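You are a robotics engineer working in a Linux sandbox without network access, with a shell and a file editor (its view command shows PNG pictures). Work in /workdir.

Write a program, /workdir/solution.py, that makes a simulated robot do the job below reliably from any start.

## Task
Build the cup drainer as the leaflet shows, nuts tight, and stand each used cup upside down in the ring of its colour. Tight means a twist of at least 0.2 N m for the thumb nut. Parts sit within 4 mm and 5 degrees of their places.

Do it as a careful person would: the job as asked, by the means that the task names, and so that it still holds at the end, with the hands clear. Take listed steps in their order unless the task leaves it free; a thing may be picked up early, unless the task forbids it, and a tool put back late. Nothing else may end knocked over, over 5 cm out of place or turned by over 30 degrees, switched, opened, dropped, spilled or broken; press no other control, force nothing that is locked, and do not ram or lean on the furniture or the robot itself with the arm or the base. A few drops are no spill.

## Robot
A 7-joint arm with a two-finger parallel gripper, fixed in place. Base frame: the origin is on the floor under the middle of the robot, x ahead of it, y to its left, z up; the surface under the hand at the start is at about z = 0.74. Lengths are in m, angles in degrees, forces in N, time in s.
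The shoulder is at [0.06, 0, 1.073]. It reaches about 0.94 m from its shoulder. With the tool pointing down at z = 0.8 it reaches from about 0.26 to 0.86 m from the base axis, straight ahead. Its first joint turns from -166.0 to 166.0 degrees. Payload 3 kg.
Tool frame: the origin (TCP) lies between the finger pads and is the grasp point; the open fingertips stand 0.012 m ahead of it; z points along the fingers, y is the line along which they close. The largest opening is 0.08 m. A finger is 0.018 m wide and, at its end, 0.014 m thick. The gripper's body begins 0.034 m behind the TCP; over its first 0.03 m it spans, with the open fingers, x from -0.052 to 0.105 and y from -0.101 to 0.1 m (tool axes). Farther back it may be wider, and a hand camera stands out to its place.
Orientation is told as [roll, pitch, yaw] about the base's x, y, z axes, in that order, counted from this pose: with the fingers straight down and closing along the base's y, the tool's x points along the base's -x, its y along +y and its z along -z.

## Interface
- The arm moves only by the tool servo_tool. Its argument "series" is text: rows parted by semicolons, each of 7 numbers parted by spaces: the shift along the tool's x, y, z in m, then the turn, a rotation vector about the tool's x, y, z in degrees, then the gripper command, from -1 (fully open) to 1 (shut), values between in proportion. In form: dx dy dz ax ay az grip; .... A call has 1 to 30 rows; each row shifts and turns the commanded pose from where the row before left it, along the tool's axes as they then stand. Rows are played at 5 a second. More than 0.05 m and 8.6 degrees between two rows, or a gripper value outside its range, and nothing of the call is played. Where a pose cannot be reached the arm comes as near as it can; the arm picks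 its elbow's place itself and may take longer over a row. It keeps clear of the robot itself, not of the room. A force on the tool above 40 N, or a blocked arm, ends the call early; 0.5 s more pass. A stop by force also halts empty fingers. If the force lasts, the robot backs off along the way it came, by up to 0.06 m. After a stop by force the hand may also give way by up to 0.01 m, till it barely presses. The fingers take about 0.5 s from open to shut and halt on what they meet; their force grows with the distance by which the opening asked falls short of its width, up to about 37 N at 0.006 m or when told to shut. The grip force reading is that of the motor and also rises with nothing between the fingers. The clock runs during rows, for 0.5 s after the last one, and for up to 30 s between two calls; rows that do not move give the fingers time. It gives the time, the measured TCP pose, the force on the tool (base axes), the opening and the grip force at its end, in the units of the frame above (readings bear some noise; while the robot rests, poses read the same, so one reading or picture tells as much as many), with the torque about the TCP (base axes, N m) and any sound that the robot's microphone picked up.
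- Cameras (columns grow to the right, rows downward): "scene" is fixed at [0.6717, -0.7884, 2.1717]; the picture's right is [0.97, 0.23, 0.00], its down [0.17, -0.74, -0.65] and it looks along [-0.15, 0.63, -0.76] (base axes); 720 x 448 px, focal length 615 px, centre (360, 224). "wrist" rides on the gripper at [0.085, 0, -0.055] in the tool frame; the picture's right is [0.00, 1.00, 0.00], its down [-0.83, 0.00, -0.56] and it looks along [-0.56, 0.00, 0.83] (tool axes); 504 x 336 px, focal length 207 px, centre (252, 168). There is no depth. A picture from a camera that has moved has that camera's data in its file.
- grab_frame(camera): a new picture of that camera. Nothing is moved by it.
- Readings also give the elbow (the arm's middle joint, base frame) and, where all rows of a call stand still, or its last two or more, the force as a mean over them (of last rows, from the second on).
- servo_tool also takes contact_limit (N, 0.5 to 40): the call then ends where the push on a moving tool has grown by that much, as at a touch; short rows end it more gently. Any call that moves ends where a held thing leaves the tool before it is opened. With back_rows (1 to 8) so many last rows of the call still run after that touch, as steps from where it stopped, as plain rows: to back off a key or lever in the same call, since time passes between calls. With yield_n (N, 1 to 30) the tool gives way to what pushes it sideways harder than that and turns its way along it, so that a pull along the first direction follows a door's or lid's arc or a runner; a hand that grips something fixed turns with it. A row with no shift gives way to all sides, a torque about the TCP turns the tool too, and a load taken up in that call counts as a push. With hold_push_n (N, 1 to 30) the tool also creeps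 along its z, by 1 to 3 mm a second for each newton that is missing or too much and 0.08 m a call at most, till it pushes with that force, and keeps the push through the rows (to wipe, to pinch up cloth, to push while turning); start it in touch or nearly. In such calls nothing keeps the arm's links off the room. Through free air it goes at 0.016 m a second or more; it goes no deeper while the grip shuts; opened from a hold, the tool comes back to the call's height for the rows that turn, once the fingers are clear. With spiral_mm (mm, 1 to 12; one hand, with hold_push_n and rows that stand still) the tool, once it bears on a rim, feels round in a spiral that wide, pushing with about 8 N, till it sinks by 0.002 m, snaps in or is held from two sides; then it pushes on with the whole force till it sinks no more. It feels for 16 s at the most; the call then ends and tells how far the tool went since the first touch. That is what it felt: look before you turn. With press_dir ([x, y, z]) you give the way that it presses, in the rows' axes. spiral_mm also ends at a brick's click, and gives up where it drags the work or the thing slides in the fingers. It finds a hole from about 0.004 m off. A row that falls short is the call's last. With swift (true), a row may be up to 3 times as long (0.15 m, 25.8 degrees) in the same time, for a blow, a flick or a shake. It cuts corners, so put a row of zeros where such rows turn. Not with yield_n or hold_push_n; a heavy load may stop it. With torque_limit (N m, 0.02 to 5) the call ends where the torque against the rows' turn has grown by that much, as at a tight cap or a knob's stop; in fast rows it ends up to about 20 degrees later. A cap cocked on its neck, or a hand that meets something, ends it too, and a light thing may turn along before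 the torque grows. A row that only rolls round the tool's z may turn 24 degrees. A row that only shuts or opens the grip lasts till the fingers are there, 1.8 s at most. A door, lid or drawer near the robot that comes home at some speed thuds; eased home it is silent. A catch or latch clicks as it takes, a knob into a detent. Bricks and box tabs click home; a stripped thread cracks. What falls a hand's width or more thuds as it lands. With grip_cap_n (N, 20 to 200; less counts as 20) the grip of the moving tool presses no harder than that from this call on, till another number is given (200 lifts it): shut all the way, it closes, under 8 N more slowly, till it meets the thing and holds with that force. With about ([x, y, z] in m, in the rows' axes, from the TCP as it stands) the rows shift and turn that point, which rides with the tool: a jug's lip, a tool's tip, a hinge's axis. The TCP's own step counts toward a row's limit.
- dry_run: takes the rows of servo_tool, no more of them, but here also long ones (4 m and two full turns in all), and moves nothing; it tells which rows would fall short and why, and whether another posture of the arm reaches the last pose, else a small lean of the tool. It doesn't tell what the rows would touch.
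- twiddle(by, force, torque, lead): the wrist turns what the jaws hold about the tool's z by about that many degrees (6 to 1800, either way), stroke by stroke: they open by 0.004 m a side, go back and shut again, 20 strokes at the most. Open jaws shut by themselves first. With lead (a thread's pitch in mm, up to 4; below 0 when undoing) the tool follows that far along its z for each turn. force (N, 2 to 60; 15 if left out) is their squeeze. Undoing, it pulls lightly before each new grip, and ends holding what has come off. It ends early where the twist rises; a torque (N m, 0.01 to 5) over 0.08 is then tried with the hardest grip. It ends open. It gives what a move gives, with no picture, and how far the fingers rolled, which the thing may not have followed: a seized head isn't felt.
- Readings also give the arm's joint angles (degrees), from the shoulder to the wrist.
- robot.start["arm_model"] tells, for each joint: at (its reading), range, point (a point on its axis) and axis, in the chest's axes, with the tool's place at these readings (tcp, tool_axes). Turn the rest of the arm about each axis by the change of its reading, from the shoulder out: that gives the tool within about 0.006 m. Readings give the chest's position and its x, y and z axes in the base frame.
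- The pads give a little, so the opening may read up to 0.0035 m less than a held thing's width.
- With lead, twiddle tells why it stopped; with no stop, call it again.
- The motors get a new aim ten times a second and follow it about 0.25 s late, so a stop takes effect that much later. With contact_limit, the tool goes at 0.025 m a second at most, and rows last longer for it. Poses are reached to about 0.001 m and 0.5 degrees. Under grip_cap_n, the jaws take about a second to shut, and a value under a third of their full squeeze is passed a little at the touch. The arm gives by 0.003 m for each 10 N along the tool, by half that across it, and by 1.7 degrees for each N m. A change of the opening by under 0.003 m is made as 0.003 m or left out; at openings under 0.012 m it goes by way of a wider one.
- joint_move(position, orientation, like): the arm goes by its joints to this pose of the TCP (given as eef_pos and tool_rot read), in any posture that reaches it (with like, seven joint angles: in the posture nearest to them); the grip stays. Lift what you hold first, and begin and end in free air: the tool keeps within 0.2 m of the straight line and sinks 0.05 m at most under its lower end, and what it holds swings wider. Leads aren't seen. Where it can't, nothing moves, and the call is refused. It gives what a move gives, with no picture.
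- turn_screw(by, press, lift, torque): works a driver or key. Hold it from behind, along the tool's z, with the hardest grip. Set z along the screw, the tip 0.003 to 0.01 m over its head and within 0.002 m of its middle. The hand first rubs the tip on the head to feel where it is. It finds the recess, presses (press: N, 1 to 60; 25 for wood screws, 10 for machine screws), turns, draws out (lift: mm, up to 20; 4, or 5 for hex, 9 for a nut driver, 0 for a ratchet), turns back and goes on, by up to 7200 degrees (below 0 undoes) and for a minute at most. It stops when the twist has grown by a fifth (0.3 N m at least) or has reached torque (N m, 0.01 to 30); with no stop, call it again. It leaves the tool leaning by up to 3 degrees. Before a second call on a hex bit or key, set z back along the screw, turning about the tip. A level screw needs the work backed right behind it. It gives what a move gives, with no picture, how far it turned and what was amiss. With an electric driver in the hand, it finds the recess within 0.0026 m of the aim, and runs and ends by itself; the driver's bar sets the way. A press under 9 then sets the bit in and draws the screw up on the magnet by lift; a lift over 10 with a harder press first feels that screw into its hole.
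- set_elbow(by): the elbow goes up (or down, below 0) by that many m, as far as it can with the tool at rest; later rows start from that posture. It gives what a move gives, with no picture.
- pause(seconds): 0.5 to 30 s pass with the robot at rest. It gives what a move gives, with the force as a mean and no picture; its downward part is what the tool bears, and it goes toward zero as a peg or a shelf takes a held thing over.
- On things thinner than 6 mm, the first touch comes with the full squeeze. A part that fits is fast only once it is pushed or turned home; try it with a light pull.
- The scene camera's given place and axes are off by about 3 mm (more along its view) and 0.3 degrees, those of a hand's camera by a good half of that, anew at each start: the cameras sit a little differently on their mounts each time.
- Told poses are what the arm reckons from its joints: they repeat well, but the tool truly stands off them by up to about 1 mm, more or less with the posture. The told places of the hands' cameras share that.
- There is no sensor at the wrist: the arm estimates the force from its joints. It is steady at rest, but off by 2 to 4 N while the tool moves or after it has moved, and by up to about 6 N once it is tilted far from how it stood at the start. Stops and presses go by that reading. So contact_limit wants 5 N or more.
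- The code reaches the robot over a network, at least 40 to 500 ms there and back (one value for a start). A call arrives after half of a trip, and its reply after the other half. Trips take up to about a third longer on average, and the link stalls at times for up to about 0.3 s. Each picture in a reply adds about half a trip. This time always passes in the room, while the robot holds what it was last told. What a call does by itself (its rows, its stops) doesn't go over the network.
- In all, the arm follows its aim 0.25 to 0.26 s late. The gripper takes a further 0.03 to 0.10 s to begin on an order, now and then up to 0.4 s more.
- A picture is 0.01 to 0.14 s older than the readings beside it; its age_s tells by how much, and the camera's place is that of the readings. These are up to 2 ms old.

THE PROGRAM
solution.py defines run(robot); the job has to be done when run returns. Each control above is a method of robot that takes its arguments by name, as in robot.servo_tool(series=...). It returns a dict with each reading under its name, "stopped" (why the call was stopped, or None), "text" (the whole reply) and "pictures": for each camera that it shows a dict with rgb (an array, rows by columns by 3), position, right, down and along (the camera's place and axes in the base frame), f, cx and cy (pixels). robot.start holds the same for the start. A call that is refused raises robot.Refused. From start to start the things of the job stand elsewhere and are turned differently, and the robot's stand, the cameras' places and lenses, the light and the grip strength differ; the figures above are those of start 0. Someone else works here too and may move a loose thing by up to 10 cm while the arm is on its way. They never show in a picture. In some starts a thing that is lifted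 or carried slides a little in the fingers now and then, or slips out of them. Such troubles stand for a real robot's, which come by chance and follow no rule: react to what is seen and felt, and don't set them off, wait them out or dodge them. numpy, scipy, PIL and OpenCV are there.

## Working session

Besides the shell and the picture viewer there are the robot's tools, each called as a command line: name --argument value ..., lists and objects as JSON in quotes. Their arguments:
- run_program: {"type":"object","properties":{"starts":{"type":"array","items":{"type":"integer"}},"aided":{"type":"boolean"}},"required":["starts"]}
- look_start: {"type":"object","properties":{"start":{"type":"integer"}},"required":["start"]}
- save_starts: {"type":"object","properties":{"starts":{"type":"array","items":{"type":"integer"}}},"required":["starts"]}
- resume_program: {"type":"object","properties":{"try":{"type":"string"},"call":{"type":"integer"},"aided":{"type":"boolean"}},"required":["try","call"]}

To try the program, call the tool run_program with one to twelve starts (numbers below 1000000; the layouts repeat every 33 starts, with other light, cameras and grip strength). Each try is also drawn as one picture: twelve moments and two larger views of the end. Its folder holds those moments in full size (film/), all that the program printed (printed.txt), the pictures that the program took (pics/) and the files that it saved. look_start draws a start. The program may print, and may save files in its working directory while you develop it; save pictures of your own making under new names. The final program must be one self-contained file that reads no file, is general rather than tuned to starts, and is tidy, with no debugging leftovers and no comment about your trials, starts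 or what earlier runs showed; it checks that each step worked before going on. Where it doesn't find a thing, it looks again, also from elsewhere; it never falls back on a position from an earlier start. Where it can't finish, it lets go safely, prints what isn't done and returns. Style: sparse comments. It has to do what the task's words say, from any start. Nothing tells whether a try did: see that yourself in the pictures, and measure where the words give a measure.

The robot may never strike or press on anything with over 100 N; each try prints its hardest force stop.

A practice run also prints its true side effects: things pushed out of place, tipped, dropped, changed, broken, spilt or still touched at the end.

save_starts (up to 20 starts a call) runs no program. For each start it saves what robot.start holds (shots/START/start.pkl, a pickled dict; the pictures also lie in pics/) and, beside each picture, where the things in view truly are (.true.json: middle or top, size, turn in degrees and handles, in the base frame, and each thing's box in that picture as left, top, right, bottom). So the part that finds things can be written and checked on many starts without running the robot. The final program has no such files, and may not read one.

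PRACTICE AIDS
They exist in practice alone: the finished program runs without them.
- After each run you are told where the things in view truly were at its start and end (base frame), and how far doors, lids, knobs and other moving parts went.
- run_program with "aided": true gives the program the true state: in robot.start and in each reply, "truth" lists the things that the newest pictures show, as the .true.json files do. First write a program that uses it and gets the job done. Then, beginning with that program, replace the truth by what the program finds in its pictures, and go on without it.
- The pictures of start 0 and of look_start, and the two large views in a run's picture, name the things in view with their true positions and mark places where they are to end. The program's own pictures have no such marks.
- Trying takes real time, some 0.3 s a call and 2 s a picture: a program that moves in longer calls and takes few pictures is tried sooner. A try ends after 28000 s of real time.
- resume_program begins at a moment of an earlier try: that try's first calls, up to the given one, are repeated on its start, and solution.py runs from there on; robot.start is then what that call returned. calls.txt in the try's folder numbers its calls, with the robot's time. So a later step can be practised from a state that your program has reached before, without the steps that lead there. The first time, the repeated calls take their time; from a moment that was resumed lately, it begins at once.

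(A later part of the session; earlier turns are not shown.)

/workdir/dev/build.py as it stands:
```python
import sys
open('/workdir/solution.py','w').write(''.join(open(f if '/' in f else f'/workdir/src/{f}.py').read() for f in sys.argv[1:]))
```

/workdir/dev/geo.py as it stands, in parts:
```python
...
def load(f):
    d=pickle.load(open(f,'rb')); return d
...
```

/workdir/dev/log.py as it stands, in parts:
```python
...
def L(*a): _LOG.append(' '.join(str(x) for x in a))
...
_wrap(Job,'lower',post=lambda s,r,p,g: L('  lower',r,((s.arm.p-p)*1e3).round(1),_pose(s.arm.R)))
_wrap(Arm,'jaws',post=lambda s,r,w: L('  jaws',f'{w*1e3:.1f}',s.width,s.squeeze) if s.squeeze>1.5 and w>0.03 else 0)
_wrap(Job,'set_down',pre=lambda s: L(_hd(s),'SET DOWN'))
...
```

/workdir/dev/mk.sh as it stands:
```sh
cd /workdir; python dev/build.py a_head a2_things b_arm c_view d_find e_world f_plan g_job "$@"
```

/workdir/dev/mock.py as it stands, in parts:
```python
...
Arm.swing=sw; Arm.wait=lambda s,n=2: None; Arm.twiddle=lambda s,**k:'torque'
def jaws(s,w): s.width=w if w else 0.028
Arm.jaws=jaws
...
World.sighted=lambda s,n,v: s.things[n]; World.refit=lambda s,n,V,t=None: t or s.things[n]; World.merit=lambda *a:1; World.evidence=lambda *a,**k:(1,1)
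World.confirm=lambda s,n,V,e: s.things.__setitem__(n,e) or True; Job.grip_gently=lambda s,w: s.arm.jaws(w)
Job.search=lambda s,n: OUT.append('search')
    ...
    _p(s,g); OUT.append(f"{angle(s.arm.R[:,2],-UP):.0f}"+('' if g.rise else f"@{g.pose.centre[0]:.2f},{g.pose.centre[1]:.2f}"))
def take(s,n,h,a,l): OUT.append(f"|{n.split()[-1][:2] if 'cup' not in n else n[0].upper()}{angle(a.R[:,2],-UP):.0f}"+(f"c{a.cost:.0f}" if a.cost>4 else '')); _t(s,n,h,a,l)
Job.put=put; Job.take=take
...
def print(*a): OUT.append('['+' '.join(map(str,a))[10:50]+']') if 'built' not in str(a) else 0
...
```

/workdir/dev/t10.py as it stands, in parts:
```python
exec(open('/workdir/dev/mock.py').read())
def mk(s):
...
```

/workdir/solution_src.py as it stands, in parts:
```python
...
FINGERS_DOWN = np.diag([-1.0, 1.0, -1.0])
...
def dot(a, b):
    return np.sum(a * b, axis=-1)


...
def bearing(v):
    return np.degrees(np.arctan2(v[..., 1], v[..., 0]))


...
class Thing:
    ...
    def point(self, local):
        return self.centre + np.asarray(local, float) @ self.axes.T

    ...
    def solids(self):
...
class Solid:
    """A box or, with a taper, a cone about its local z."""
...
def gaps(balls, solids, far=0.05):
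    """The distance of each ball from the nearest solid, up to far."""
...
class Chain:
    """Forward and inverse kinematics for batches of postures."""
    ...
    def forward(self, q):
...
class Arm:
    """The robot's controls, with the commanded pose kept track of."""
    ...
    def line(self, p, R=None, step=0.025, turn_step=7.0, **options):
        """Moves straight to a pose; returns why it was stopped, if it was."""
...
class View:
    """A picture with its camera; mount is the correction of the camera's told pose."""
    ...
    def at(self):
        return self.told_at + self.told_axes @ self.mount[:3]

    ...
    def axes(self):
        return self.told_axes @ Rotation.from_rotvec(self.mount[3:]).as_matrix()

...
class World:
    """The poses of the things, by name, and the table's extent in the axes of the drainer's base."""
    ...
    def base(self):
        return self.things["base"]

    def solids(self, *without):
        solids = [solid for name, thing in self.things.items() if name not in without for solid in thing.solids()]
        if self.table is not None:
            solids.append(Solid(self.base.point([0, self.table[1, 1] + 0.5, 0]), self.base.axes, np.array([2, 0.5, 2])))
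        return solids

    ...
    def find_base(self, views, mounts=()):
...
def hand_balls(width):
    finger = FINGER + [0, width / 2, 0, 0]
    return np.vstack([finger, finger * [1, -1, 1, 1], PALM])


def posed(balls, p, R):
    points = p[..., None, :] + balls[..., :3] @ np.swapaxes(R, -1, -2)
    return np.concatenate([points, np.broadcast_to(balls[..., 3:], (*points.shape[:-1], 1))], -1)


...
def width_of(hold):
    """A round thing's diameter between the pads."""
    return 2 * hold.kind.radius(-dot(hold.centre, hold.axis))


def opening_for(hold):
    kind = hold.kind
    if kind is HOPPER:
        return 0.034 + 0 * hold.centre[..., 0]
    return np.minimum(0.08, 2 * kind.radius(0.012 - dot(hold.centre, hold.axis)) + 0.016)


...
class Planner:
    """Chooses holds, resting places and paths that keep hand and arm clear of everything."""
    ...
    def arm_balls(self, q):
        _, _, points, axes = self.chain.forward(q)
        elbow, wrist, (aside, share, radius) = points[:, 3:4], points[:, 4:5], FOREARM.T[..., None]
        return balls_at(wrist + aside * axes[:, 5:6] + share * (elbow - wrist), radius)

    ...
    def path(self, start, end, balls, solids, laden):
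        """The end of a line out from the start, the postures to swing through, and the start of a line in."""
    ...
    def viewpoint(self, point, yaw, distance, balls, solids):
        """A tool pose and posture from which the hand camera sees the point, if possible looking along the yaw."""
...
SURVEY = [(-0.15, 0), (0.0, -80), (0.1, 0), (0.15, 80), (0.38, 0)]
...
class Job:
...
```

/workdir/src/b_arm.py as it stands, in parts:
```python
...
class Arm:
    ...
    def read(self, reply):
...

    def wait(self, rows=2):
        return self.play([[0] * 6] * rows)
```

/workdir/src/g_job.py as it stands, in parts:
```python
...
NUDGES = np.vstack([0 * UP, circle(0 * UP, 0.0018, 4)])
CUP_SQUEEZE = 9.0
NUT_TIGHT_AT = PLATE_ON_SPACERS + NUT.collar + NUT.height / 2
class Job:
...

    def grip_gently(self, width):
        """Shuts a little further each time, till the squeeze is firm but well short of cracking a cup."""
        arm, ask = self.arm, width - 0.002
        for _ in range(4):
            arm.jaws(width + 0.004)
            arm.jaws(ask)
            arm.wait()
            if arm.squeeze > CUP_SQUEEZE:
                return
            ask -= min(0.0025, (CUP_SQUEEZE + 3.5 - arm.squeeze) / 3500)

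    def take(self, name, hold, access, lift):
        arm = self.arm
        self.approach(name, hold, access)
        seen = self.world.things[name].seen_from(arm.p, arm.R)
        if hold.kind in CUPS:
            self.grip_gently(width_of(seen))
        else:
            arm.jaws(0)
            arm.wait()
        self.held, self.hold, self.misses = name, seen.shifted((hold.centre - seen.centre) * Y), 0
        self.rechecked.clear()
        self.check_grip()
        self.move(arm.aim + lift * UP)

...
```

```bash
cd /workdir; python - <<'E'
s=open('src/g_job.py').read()
old=s[s.index('    def grip_gently'):s.index('    def take(')]
new='''    def grip_gently(self, hold):
        """Dents a cup by a few millimetres in one slow stroke: less is unsteady, and more would crack it."""
        arm = self.arm
        dent = np.interp(-dot(hold.centre, hold.axis), [0, 0.02, 0.027, 0.029], [0.003, 0.0046, 0.0046, 0.003])
        for more in (0, 0.0016):
            arm.jaws(opening_for(hold), grip_cap_n=20)
            arm.jaws(width_of(hold) - dent - more)
            arm.wait()
            if arm.squeeze > CUP_SQUEEZE:
                return

'''
s=s.replace(old,new).replace("CUP_SQUEEZE = 9.0","CUP_SQUEEZE = 7.0").replace("self.grip_gently(width_of(seen))","self.grip_gently(seen)")
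s=s.replace("""            arm.jaws(0)
            arm.wait()
""","""            arm.shut()
""").replace("""        arm.jaws(0)
        arm.wait()
""","""        arm.shut()
""")
open('src/g_job.py','w').write(s)
s=open('src/b_arm.py').read()
s=s.replace('''    def wait(self''','''    def shut(self):
        self.jaws(0, grip_cap_n=200)
        self.wait()

    def wait(self''')
open('src/b_arm.py','w').write(s)
s=open('dev/log.py').read()
s=s.replace("post=lambda s,r,w: L('  jaws'","post=lambda s,r,w,**k: L('  jaws'")
open('dev/log.py','w').write(s)
s=open('dev/mock.py').read()
s=s.replace("def jaws(s,w)","def jaws(s,w,**k)").replace("s.arm.jaws(w)","s.arm.jaws(0.05)")
open('dev/mock.py','w').write(s)
E
grep -B32 -m1 "has not come tight" runs/023_start2/log.txt | cut -c1-150 | grep -v "  hold\|sighted" | tail -24;  grep -A8 -m1 "has not come tight" runs/023_start2/log.txt | cut -c1-150; grep -B6 -A3 -m1 "held thing left" runs/023_start16/log.txt | cut -c1-150
```

```text
[c133 v29 t225 cpu38] inspect
 inspected bea 0.00/0.0 a0.00(-0.2 -0.3 -0.6); fir 0.00/0.0 a0.00(-0.6 0.3 0.3); sec 0.00/0.0 a0.00(0.5 0.2 0.3); hop 0.92/1.7 a0.88(-0.5 0.2 -0.0) y0
[c140 v31 t235 cpu40] FETCH first nut 
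[c140 v31 t235 cpu41] take [0. 0. 5.] lean-0.0 side0.0 yaw80 tilt0 roll0 cost0.1 q [ 20  53   0  85   0  42 -60]
  watch v32 0.91/1.0 a0.89 (-0.7 -0.5 0.7) 
  watch v33 0.68/1.0 a0.72 (-0.8 -0.5 0.5) 
[c153 v34 t257 cpu41] put hopper [-0.142  0.     0.016] tilt0
  lower True [0.7 0.4 0.8] yaw145 tilt-0 roll0
  left v36 0.60/1.0 a0.82 off [ 0.2  0.1 -0. ] (-0.6 0.1 -0.6)
[c165 v36 t273 cpu42] tighten first nut
  twiddle 720.0 5 [0.3096, 0.4965, 0.8986] [0.3, -0.6, -45.1] [-0.24, 0.15, 0.05]
  twiddle 720.0 6 [0.3095, 0.4964, 0.8985] [0.6, -0.1, 134.6] [0.11, 0.05, -0.11]
  twiddle 720.0 6 [0.3094, 0.4965, 0.8986] [0.2, -0.1, 134.5] [-0.24, 0.14, 0.08]
  STOP twiddle the twist at the wrist rose to the torque asked for
  twiddle 11.0 2 [0.3095, 0.4969, 0.9008] [-0.1, 0.1, 108.8] [-0.25, 0.15, 0.09]
  STOP twiddle the twist at the wrist rose to the torque asked for
  twiddle 202.0 5 [0.3098, 0.4961, 0.8999] [0.0, -0.4, 103.1] [-0.27, 0.28, 0.05]
  STOP twiddle the twist at the wrist rose to the torque asked for
  twiddle 351.0 8 [0.3094, 0.496, 0.8994] [0.0, -0.3, -108.5] [-0.19, 0.13, 0.02]
  STOP twiddle the twist at the wrist rose to the torque asked for
  twiddle 352.0 8 [0.3095, 0.4959, 0.8995] [0.0, 0.0, -112.8] [-0.03, 0.2, 0.12]
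[c225 v37 t666 cpu42] SEARCH first nut
 find first nut True 0.93/3.0 a0.94 (-0.4 0.0 -0.2)
>> Retrying: the first nut has not come tight
>> Retrying: the first nut has not come tight
[c237 v40 t685 cpu44] tighten first nut
  STOP twiddle the twist at the wrist rose to the torque asked for
  twiddle 2.0 2 [0.3096, 0.4964, 0.9015] [0.0, -0.1, 128.2] [-0.19, 0.12, 0.05]
  twiddle 597.0 9 [0.3098, 0.4961, 0.9006] [0.4, -0.2, -165.2] [-0.32, -0.13, -0.03]
  STOP twiddle the twist at the wrist rose to the torque asked for
  twiddle 1.0 2 [0.3095, 0.4963, 0.9012] [0.0, -0.3, 125.5] [-0.32, 0.12, 0.09]
  STOP twiddle the twist at the wrist rose to the torque asked for
  twiddle 61.0 4 [0.3095, 0.4961, 0.9011] [0.0, 0.0, 64.4] [-0.22, 0.2, 0.01]
  watch v78 0.83/1.0 a0.81 (-0.1 -0.7 -0.6) 6/5 
  watch v79 0.94/1.0 a0.67 (0.1 -0.8 -0.3) 6/5 
  jaws 67.0 0.0678 3.8
  jaws 61.0 0.0628 11.5
  hold v80 0.93/0.7 a0.52 [16.4 -1.3 24.5] lean41.1 side0.2 w 0.0628 10.3 (0.9 0.8 -1.0) 7/5
[c454 v80 t1019 cpu90] put base [ 0.38  -0.1    0.008] tilt80
  STOP joint_move the held thing left the tool; the commanded pose is now the measured one
>> Retrying: the held thing left the tool; the commanded pose is now the measured one
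  hold v81 0.42/0.8 a0.19 [16.4 -1.3 24.5] lean41.1 side0.2 w 0.0614 5.0 (3.4 -1.6 -3.7) 58/57
[c458 v81 t1026 cpu92] put base [ 0.38  -0.1    0.008] tilt80
```

View /workdir/runs/023_start14/film.png

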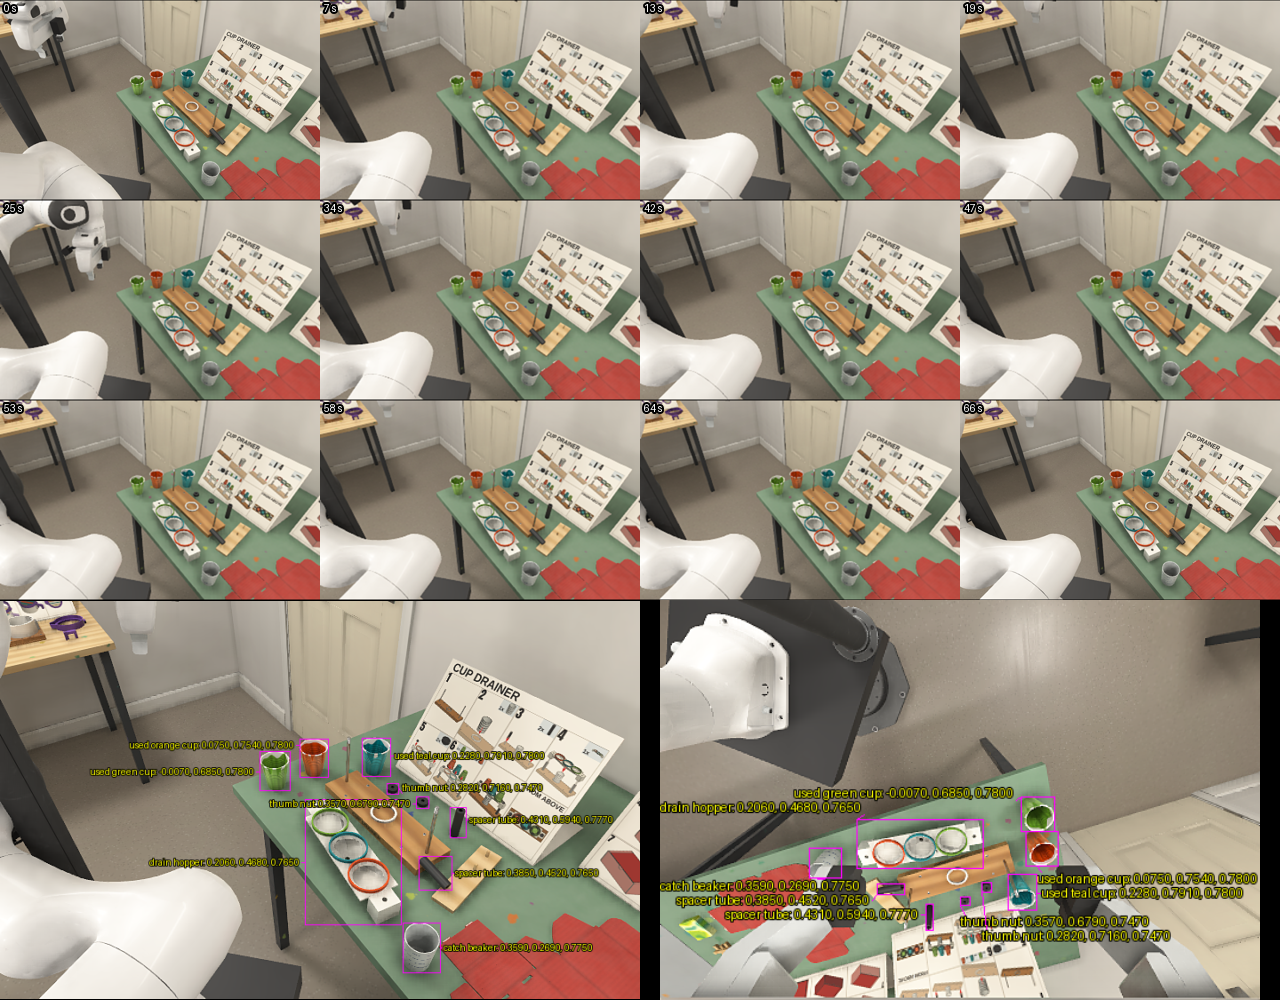

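```bash
cd /workdir; python - <<'E'
import pickle,numpy as np
np.set_printoptions(precision=2,suppress=True,linewidth=200)
for s in range(33):
    d=pickle.load(open(f'shots/{s}/start.pkl','rb')); print(s,np.round(d['eef_pos'],2),np.round(d['joint angles']).astype(int)[[0,1,3,6]],np.round(d['pictures']['scene']['position'],2),end=' | ' if s%2==0 else '\n')
E
echo; python - <<'E'
import cv2
a=cv2.imread('/workdir/shots/14/pics/000_scene.png'); b=cv2.imread('/workdir/shots/14/pics/000_wrist.png'); b=cv2.resize(b,(672,448))
import numpy as np
cv2.imwrite('/workdir/view/a.png',np.hstack([a,b]))
E
```

```text
0 [0.32 0.39 1.15] [ 55 -16 125  56] [ 0.67 -0.79  2.17] | 1 [0.4  0.09 1.08] [ 14 -36 152  14] [-0.31  0.49  1.58]
2 [0.19 0.35 1.12] [ 68 -33 142  69] [ 0.73 -0.39  1.38] | 3 [0.31 0.37 1.1 ] [ 74 -19 134  61] [ 0.66 -0.38  1.36]
4 [0.25 0.49 1.05] [ 68  -3 124  69] [ 0.66 -0.36  1.42] | 5 [0.06 0.41 1.11] [ 66 -27 139  81] [ 0.42 -0.25  1.54]
6 [0.15 0.37 1.08] [ 75 -31 147  76] [-0.24  0.9   1.43] | 7 [0.23 0.47 1.11] [ 70 -10 124  70] [ 0.71 -0.43  1.46]
8 [0.32 0.36 1.12] [ 53 -20 132  54] [ 0.21 -0.34  1.43] | 9 [0.24 0.49 1.07] [ 68  -5 124  70] [ 0.51 -0.3   1.56]
10 [0.33 0.36 1.13] [ 52 -20 131  53] [-0.41  0.9   1.5 ] | 11 [0.47 0.12 1.05] [ 16 -20 142  17] [ 0.9  -0.28  1.47]
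12 [0.52 0.04 1.07] [  4 -14 134   4] [-0.3   0.63  1.4 ] | 13 [0.09 0.51 1.15] [ 71  -9 117  85] [ 0.7  -0.39  1.39]
14 [-0.17  0.38  1.16] [ 63 -35 128  99] [ 0.27 -0.18  1.5 ] | 15 [0.47 0.25 1.11] [ 31 -13 127  32] [-0.31  1.    1.39]
16 [ 0.41 -0.04  1.14] [ -4 -38 144  -6] [ 0.52 -0.55  1.57] | 17 [0.14 0.45 1.15] [ 78 -18 127  80] [0.08 1.03 1.52]
18 [ 0.39 -0.    1.06] [  4 -40 156   2] [0.7  0.14 1.69] | 19 [0.3  0.47 1.11] [ 61  -5 118  63] [ 1.01 -0.5   1.57]
20 [0.4  0.08 1.06] [ 14 -35 153  14] [-0.15  0.62  1.56] | 21 [0.31 0.43 1.12] [ 58 -10 122  59] [0.92 0.41 1.5 ]
22 [ 0.47 -0.02  1.06] [  0 -24 145  -2] [ 0.34 -0.68  1.43] | 23 [0.15 0.37 1.07] [ 76 -29 148  77] [-0.42  0.85  1.38]
24 [ 0.49 -0.03  1.09] [ -2 -22 138  -4] [0.41 0.61 1.55] | 25 [ 0.49 -0.14  1.09] [ -2 -17 134 -14] [0.35 0.69 1.54]
26 [0.18 0.33 1.08] [ 70 -36 151  70] [ 0.57 -0.76  1.55] | 27 [0.36 0.32 1.1 ] [ 46 -20 135  46] [-0.36  0.77  1.59]
28 [0.13 0.51 1.05] [ 78  -4 127  82] [ 0.37 -0.23  1.52] | 29 [0.16 0.45 1.1 ] [ 76 -16 132  77] [ 0.85 -0.62  1.7 ]
30 [0.26 0.34 1.16] [ 82 -31 135  68] [ 0.52 -0.27  1.59] | 31 [0.42 0.02 1.14] [  2 -37 143   2] [0.35 0.52 1.67]
32 [0.4  0.06 1.11] [  9 -38 148  10] [-0.25  0.76  1.56] | 
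```

View /workdir/view/a.png

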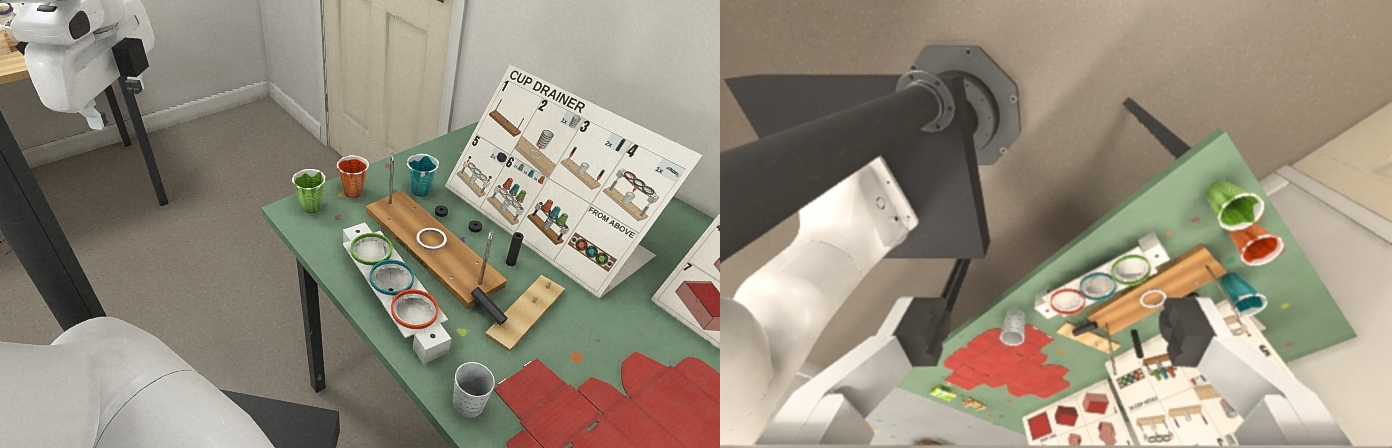

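```bash
cd /workdir; cat > dev/t25.py <<'E'
exec(open('/workdir/dev/lib.py').read())
P=pickle.load(open('shots/14/start.pkl','rb')); v=View(P['pictures']['wrist'],np.zeros(6)); s=View(P['pictures']['scene'],np.zeros(6))
def ray(v,u): return v.axes@np.array([*((np.array(u)-v.middle)/v.f),1])
for u in ((156,76),(143,66),(166,88)):
    r=ray(v,u); print(v.at+r*(0.74-v.at[2])/r[2])
for u in ((0,97),(0,176)):
    r=ray(v,u); print('wrist edge bearing',bearing(r),v.at)
for u in ((0,112),(103,315),(0,215),(66,328)):
    r=ray(s,u); print('scene edge bearing',bearing(r),s.at)
print(P['joint angles'],P['tool_rot'],P['elbow'])
E
python dev/t25.py; grep -c "robot's body" runs/02[0-3]*/log.txt | grep -v ":0"; grep -c "REFUSED" runs/02[0-3]*/log.txt | grep -v ":0"
```

```text
[-0.1645  0.1727  0.74  ]
[-0.1836  0.1508  0.74  ]
[-0.1402  0.1883  0.74  ]
wrist edge bearing -76.71729764068533 [-0.2523  0.3745  1.2114]
wrist edge bearing -63.61165815854246 [-0.2523  0.3745  1.2114]
scene edge bearing 138.879826182875 [ 0.2732 -0.1824  1.5004]
scene edge bearing 139.21550849358746 [ 0.2732 -0.1824  1.5004]
scene edge bearing 143.45604361560328 [ 0.2732 -0.1824  1.5004]
scene edge bearing 143.79309779148434 [ 0.2732 -0.1824  1.5004]
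[62.9, -34.8, 47.1, 127.7, 25.2, 78.8, 99.0] [0.0, -0.1, 0.2] [-0.055, -0.0919, 1.3639]
runs/023_start14/log.txt:28
runs/023_start14/log.txt:9
```

```bash
cd /workdir; cat > dev/t25.py <<'E'
exec(open('/workdir/dev/lib.py').read())
P=pickle.load(open('shots/14/start.pkl','rb')); w=World(); w.find_base([View(P['pictures']['scene'],np.zeros(6))]); base=w.base; print(base.centre,bearing(base.axes[:,1]))
ch=Chain(P); pl=Planner(ch,w); arm=Arm(type('R',(),{'start':P}))
M=Solid(np.array([-0.18,0.18,1.2]),np.eye(3),np.array([0.025,0.025,0.5]),0.0)
S=w.solids()+[Solid(base.point([0, y, 0]), base.axes, np.array([2, 0.5, top])) for y, top in ((0, 0.15), (0.68, 0.26))]
hb=hand_balls(0.08)
for x,yaw in SURVEY:
    vp=pl.viewpoint(base.point([x,-0.03,-0.02]),bearing(base.axes[:,1])+yaw,0.4,hb,S)
    out,post,into,bend=pl.path((arm.p,arm.R,arm.q),vp,hb,S,False)
    print(vp[0],vp[2].round(),out,bend,'mast',gaps(pl.arm_balls(post),[M],0.3).min(1)[::3].round(2),gaps(posed(hb,*ch.forward(post)[:2]),[M],0.3).min(1)[::3].round(2))
E
python dev/t25.py; sed -n 1,8p runs/023_start14/calls.txt; ls runs/023_start14
```

```text
[0.2701 0.6008 0.76  ] 44.87968153054826
[0.1167 0.6598 1.047 ] [81. 33.  1. 73. 11. 90. 35.] [-0.1661  0.3752  1.1557] 0 mast [-0.04 -0.04 -0.04 -0.04 -0.03 -0.02 -0.01 -0.    0.01  0.03  0.04  0.06  0.07  0.09  0.11  0.12  0.13  0.14  0.14  0.15  0.15  0.15  0.15  0.15  0.16  0.16  0.16  0.17  0.17  0.17] [0.06 0.07 0.08 0.1  0.11 0.12 0.13 0.15 0.16 0.18 0.2  0.21 0.23 0.25 0.27 0.28 0.29 0.3  0.3  0.3  0.3  0.3  0.3  0.3  0.3  0.3  0.3  0.3  0.3  0.3 ]
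[0.2185 0.6009 1.047 ] [ 69.  11.   2. 110.  23.  56.  93.] [-0.1661  0.3752  1.1557] 0 mast [-0.04 -0.04 -0.03 -0.02 -0.    0.01  0.04  0.06  0.08  0.1   0.12  0.14  0.15  0.16  0.16  0.17  0.17  0.18  0.18] [0.06 0.08 0.1  0.12 0.14 0.16 0.19 0.21 0.23 0.25 0.28 0.3  0.3  0.3  0.3  0.3  0.3  0.3  0.3 ]
[0.2931 0.4826 1.047 ] [ 62.  11.   0. 106.   6.  83.  16.] [-0.1661  0.3752  1.1557] 0 mast [-0.04 -0.04 -0.03 -0.02 -0.01  0.01  0.03  0.05  0.07  0.09  0.11  0.14  0.15  0.16  0.17  0.17  0.17  0.18  0.19  0.19  0.2 ] [0.06 0.08 0.1  0.12 0.14 0.16 0.19 0.21 0.22 0.24 0.25 0.27 0.29 0.3  0.3  0.3  0.3  0.3  0.3  0.3  0.3 ]
[0.3758 0.443  1.047 ] [ 62.   5.  -1. 115. -19.  70. -57.] [-0.1661  0.3752  1.1557] 0 mast [-0.04 -0.04 -0.03 -0.03 -0.01  0.    0.02  0.03  0.05  0.07  0.08  0.1   0.12  0.14  0.15  0.16  0.17  0.17  0.17  0.18  0.18  0.19  0.19  0.2 ] [0.06 0.08 0.1  0.12 0.15 0.16 0.17 0.18 0.19 0.21 0.23 0.25 0.27 0.3  0.3  0.3  0.3  0.3  0.3  0.3  0.3  0.3  0.3  0.3 ]
[0.4907 0.2842 1.047 ] [ 35.   8.  -0. 110.  -3.  82.  -9.] [-0.1661  0.3752  1.1557] 0 mast [-0.04 -0.04 -0.03 -0.02 -0.01  0.01  0.03  0.05  0.07  0.1   0.12  0.14  0.15  0.16  0.16  0.17  0.17  0.18  0.19  0.2   0.2   0.21  0.22  0.23  0.24  0.25] [0.06 0.08 0.1  0.13 0.15 0.18 0.2  0.22 0.23 0.25 0.27 0.28 0.3  0.3  0.3  0.3  0.3  0.3  0.3  0.3  0.3  0.3  0.3  0.3  0.3  0.3 ]
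1 7.2 s servo_tool
2 9.9 s servo_tool
3 10.8 s servo_tool
4 11.7 s servo_tool
5 12.6 s servo_tool
6 13.9 s servo_tool
7 15.4 s servo_tool
8 16.3 s servo_tool
calls.txt
film
film.png
log.txt
pics
printed.txt
scene.pkl
solution.py
```

```bash
cd /workdir; cat > dev/x9.py <<'E'
def _exp(job):
    arm=job.arm; ch=arm.chain; robot=job.robot
    q0=arm.q.copy(); q1=np.array([81,33,1,73,11,90,35.])
    def jm(q,like=True):
        p,R=ch.forward(q[None])[:2]; rpy=Rotation.from_matrix(R[0]@FINGERS_DOWN).as_euler('xyz',degrees=True)
        try: arm.read(robot.joint_move(position=p[0].tolist(),orientation=rpy.tolist(),**({'like':q.tolist()} if like else {}))); arm.aim,arm.aim_R=arm.p,arm.R; L('G ok',arm.q,arm.p); return True
        except robot.Refused: L('G refused',q.round(),p[0]); return False
    for f in (1,0.6,0.3,0.1):
        if jm(q0+f*(q1-q0)): break
    else:
        for k in range(4):
            arm.line(arm.aim+[0.04,0.02,0]); L('G line',arm.q,arm.p)
            if jm(q1): return
    jm(q1)
Job.build=_exp
E
sh dev/mk.sh dev/log.py dev/x9.py
```

```text
(no output)
```

run_program --starts '[14]' --aided true

```text
start 14: the program ran to its end; ended at 8 s after 13 calls; force stops 0; side effects: none; picture: runs/028_start14/film.png
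truly, at the start (base frame, m): catch beaker middle [0.359, 0.269, 0.775], turned -18.0 degrees; drain hopper middle [0.206, 0.468, 0.765], turned 127.0 degrees; spacer tube middle [0.431, 0.594, 0.777], turned 26.0 degrees; spacer tube middle [0.385, 0.452, 0.765], turned -126.0 degrees; used orange cup middle [0.075, 0.754, 0.78], turned 73.0 degrees; used teal cup middle [0.228, 0.791, 0.78], turned -125.0 degrees; used green cup middle [-0.007, 0.685, 0.78], turned 116.0 degrees; thumb nut middle [0.357, 0.679, 0.747], turned -131.0 degrees; thumb nut middle [0.282, 0.716, 0.747], turned -34.0 degrees
truly, at the end (base frame, m): catch beaker middle [0.359, 0.269, 0.775], turned -18.0 degrees; drain hopper middle [0.206, 0.468, 0.765], turned 127.0 degrees; spacer tube middle [0.431, 0.594, 0.777], turned 26.0 degrees; spacer tube middle [0.385, 0.452, 0.765], turned -126.0 degrees; used orange cup middle [0.075, 0.754, 0.78], turned 73.0 degrees; used teal cup middle [0.228, 0.791, 0.78], turned -125.0 degrees; used green cup middle [-0.007, 0.685, 0.78], turned 116.0 degrees; thumb nut middle [0.357, 0.679, 0.747], turned -131.0 degrees; thumb nut middle [0.282, 0.716, 0.747], turned -34.0 degrees
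Not done: beaker, first spacer, second spacer, hopper, first nut, seco x1
```

```bash
cd /workdir; cut -c1-200 runs/028_start14/log.txt | grep -v REFUSED
```

```text
G refused [81. 33.  1. 73. 11. 90. 35.] [0.1145 0.6607 1.0473]
G refused [74.  6. 19. 95. 17. 86. 61.] [-0.0245  0.5691  1.1863]
G refused [ 68. -14.  33. 111.  21.  82.  80.] [-0.1193  0.4664  1.2126]
G refused [ 65. -28.  42. 122.  24.  80.  93.] [-0.1581  0.4022  1.1825]
G line [ 36.1 -53.3  56.6 125.7  42.   90.6  78.6] [-0.1261  0.3955  1.1561]
G refused [81. 33.  1. 73. 11. 90. 35.] [0.1145 0.6607 1.0473]
G line [  8.3 -81.5  54.  121.8  61.5 114.7  57.2] [-0.0861  0.415   1.1563]
G refused [81. 33.  1. 73. 11. 90. 35.] [0.1145 0.6607 1.0473]
G line [ -2.1 -86.2  52.5 120.1  65.4 119.7  49.8] [-0.0461  0.4347  1.156 ]
G refused [81. 33.  1. 73. 11. 90. 35.] [0.1145 0.6607 1.0473]
G line [-10.2 -87.3  52.4 117.9  67.5 121.3  44.5] [-0.006   0.4551  1.156 ]
G refused [81. 33.  1. 73. 11. 90. 35.] [0.1145 0.6607 1.0473]
G refused [81. 33.  1. 73. 11. 90. 35.] [0.1145 0.6607 1.0473]
>> Not done: beaker, first spacer, second spacer, hopper, first nut, second nut, orange cup, teal cup, green cup
end 7.5 cpu 0.05055309999999996
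```

```bash
cd /workdir; cat > dev/t25.py <<'E'
exec(open('/workdir/dev/lib.py').read())
P=pickle.load(open('shots/14/start.pkl','rb')); ch=Chain(P)
Q=np.array([P['joint angles'],[36.1,-53.3,56.6,125.7,42,90.6,78.6],[8.3,-81.5,54,121.8,61.5,114.7,57.2],[-10.2,-87.3,52.4,117.9,67.5,121.3,44.5]])
p,R,pts,ax=ch.forward(Q)
for a in pts: print(a[[1,3,4,6]].round(3).tolist())
E
python dev/t25.py; python - <<'E'
import cv2,glob,numpy as np
f=sorted(glob.glob('/workdir/runs/028_start14/film/*')); print([x.split('/')[-1] for x in f])
ims=[cv2.resize(cv2.imread(x),(600,380)) for x in (f[-1],f[-2])]
cv2.imwrite('/workdir/view/a.png',np.hstack(ims))
E
```

```text
[[0.06, 0.0, 1.073], [-0.055, -0.092, 1.365], [-0.152, 0.289, 1.363], [-0.166, 0.376, 1.256]]
[[0.06, 0.0, 1.073], [-0.163, -0.078, 1.298], [-0.143, 0.309, 1.363], [-0.126, 0.395, 1.256]]
[[0.06, 0.0, 1.073], [-0.252, 0.022, 1.168], [-0.134, 0.342, 1.363], [-0.086, 0.415, 1.256]]
[[0.06, 0.0, 1.073], [-0.237, 0.12, 1.138], [-0.068, 0.394, 1.364], [-0.006, 0.455, 1.256]]
['00_0s.png', '01_0s.png', '02_0s.png', '03_6s.png', '04_6s.png', '05_6s.png', '06_6s.png', '07_6s.png', '08_6s.png', '09_8s.png', '10_8s.png', '11_8s.png']
```

View /workdir/view/a.png

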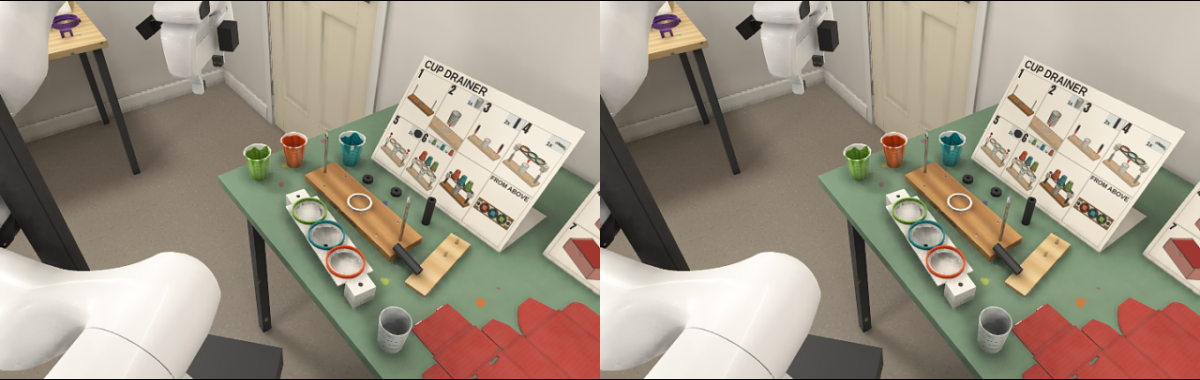

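```bash
cd /workdir; python - <<'E'
s=open('dev/x9.py').read()
a=s.index("    for f in (1,")
s=s[:a]+'''    for j,d in ((6,-20),(0,8),(0,-8),(1,8),(1,-8),(2,8),(2,-8),(3,15),(3,-15)):
        L('G try',j+1,d)
        if jm(q0+d*np.eye(7)[j]): jm(q0)
    r=robot.set_elbow(by=0.05); arm.read(r); L('G elbow',arm.q,r['elbow'])
    for name,v in (('down',[0,0,-0.2]),('out',[0,0.2,0]),('outx',[0.2,0.2,0]),('downx',[0.3,0.1,-0.15])):
        d=np.array(v)@arm.R; r=robot.dry_run(series='; '.join([' '.join(f'{x/10:.4f}' for x in d)+' 0 0 0 -1']*10)); L('G',name,r['text'][:300])
    arm.aim,arm.aim_R=arm.p,arm.R
    for v in ([0,0.1,0],[0,0.1,0],[0,0.1,0],[0.1,0,0]):
        arm.line(arm.aim+v); L('G line',arm.q,arm.p,arm.reply['elbow'])
        if jm(q1): return
Job.build=_exp
'''
open('dev/x9.py','w').write(s)
E
sh dev/mk.sh dev/log.py dev/x9.py
```

```text
(no output)
```

run_program --starts '[14]' --aided true

```text
start 14: the program ran to its end; ended at 18 s after 26 calls; force stops 0; side effects: none; picture: runs/029_start14/film.png
truly, at the start (base frame, m): catch beaker middle [0.359, 0.269, 0.775], turned -18.0 degrees; drain hopper middle [0.206, 0.468, 0.765], turned 127.0 degrees; spacer tube middle [0.431, 0.594, 0.777], turned 26.0 degrees; spacer tube middle [0.385, 0.452, 0.765], turned -126.0 degrees; used orange cup middle [0.075, 0.754, 0.78], turned 73.0 degrees; used teal cup middle [0.228, 0.791, 0.78], turned -125.0 degrees; used green cup middle [-0.007, 0.685, 0.78], turned 116.0 degrees; thumb nut middle [0.357, 0.679, 0.747], turned -131.0 degrees; thumb nut middle [0.282, 0.716, 0.747], turned -34.0 degrees
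truly, at the end (base frame, m): catch beaker middle [0.359, 0.269, 0.775], turned -18.0 degrees; drain hopper middle [0.206, 0.468, 0.765], turned 127.0 degrees; spacer tube middle [0.431, 0.594, 0.777], turned 26.0 degrees; spacer tube middle [0.385, 0.452, 0.765], turned -126.0 degrees; used orange cup middle [0.075, 0.754, 0.78], turned 73.0 degrees; used teal cup middle [0.228, 0.791, 0.78], turned -125.0 degrees; used green cup middle [-0.007, 0.685, 0.78], turned 116.0 degrees; thumb nut middle [0.357, 0.679, 0.747], turned -131.0 degrees; thumb nut middle [0.282, 0.716, 0.747], turned -34.0 degrees
Not done: beaker, first spacer, second spacer, hopper, first nut, seco x1
```

```bash
cd /workdir; cut -c1-220 runs/029_start14/log.txt | grep -v "REFUSED\|TEXT dry"
```

```text
G try 7 -20
G ok [ 63.2 -34.6  46.9 127.7  25.   78.6  78.9] [-0.1658  0.3755  1.1555]
G ok [ 62.1 -35.2  47.7 127.6  25.7  79.   98.7] [-0.1661  0.3757  1.1556]
G try 1 8
G ok [ 70.  -35.4  47.8 127.6  25.8  79.   98.7] [-0.2162  0.3401  1.1557]
G ok [ 62.3 -35.1  47.4 127.7  25.7  79.   98.7] [-0.1656  0.3757  1.1557]
G try 1 -8
G refused [ 55. -35.  47. 128.  25.  79.  99.] [-0.1112  0.4032  1.1558]
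G try 2 8
G refused [ 63. -27.  47. 128.  25.  79.  99.] [-0.1614  0.3837  1.1228]
G try 2 -8
G ok [ 62.2 -43.4  47.4 127.7  25.9  79.1  98.4] [-0.1719  0.3628  1.1874]
G ok [ 62.2 -35.1  47.6 127.5  25.5  79.2  98.6] [-0.1657  0.3754  1.156 ]
G try 3 8
G ok [ 62.4 -35.2  55.5 127.7  25.5  78.9  98.6] [-0.2122  0.3493  1.1246]
G ok [ 62.3 -35.1  47.3 127.7  25.6  79.   98.6] [-0.165   0.3756  1.1562]
G try 3 -8
G refused [ 63. -35.  39. 128.  25.  79.  99.] [-0.1145  0.3949  1.1841]
G try 4 15
G refused [ 63. -35.  47. 143.  25.  79.  99.] [-0.1015  0.3234  1.0489]
G try 4 -15
G refused [ 63. -35.  47. 113.  25.  79.  99.] [-0.227   0.3945  1.2747]
  TEXT set_elbow out of reach, approached as far as the arm can: row 1
G elbow [ 62.3 -35.2  47.4 127.7  25.6  79.   98.5] [-0.057, -0.093, 1.3631]
G down every row is in reach
G out would fall short: row 9, 10 (row 9: the arm would meet the robot's body; short by 0.01 m and 0.0 degrees; another posture of the arm reaches the last pose)
G outx would fall short: row 7, 8, 9, 10 (row 7: the arm would meet the robot's body; short by 0.013 m and 0.0 degrees; another posture of the arm reaches the last pose)
G downx would fall short: row 5, 6, 7, 8, 9, 10 (row 5: the arm would meet the robot's body; short by 0.012 m and 0.0 degrees; another posture of the arm reaches the last pose)
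G line [ 11.9 -63.7  66.6 108.2  57.  101.7  74.6] [-0.1658  0.4753  1.1558] [-0.2189, 0.019, 1.2421]
G refused [81. 33.  1. 73. 11. 90. 35.] [0.1145 0.6607 1.0473]
  TEXT servo_tool out of reach, approached as far as the arm can: row 3 (row 3: the arm would meet the robot's body; short by 0.005 m and 0.0 degrees)
G line [ -1.7 -61.9  73.6  94.8  59.9 102.2  76. ] [-0.1655  0.5452  1.1554] [-0.205, 0.0871, 1.242]
G refused [81. 33.  1. 73. 11. 90. 35.] [0.1145 0.6607 1.0473]
  TEXT servo_tool out of reach, approached as far as the arm can: row 1 (row 1: the arm would meet the robot's body; short by 0.025 m and 0.0 degrees)
G line [ -1.6 -62.   73.6  95.   60.  102.1  75.9] [-0.1655  0.545   1.1555] [-0.206, 0.0871, 1.2418]
G refused [81. 33.  1. 73. 11. 90. 35.] [0.1145 0.6607 1.0473]
  TEXT servo_tool out of reach, approached as far as the arm can: row 1 (row 1: the arm would meet the robot's body; short by 0.025 m and 0.0 degrees)
G line [ -1.6 -61.9  73.6  95.   60.  102.1  75.9] [-0.1654  0.545   1.1555] [-0.206, 0.0871, 1.2418]
G refused [81. 33.  1. 73. 11. 90. 35.] [0.1145 0.6607 1.0473]
>> Not done: beaker, first spacer, second spacer, hopper, first nut, second nut, orange cup, teal cup, green cup
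end 17.7 cpu 0.07179852999999997
```

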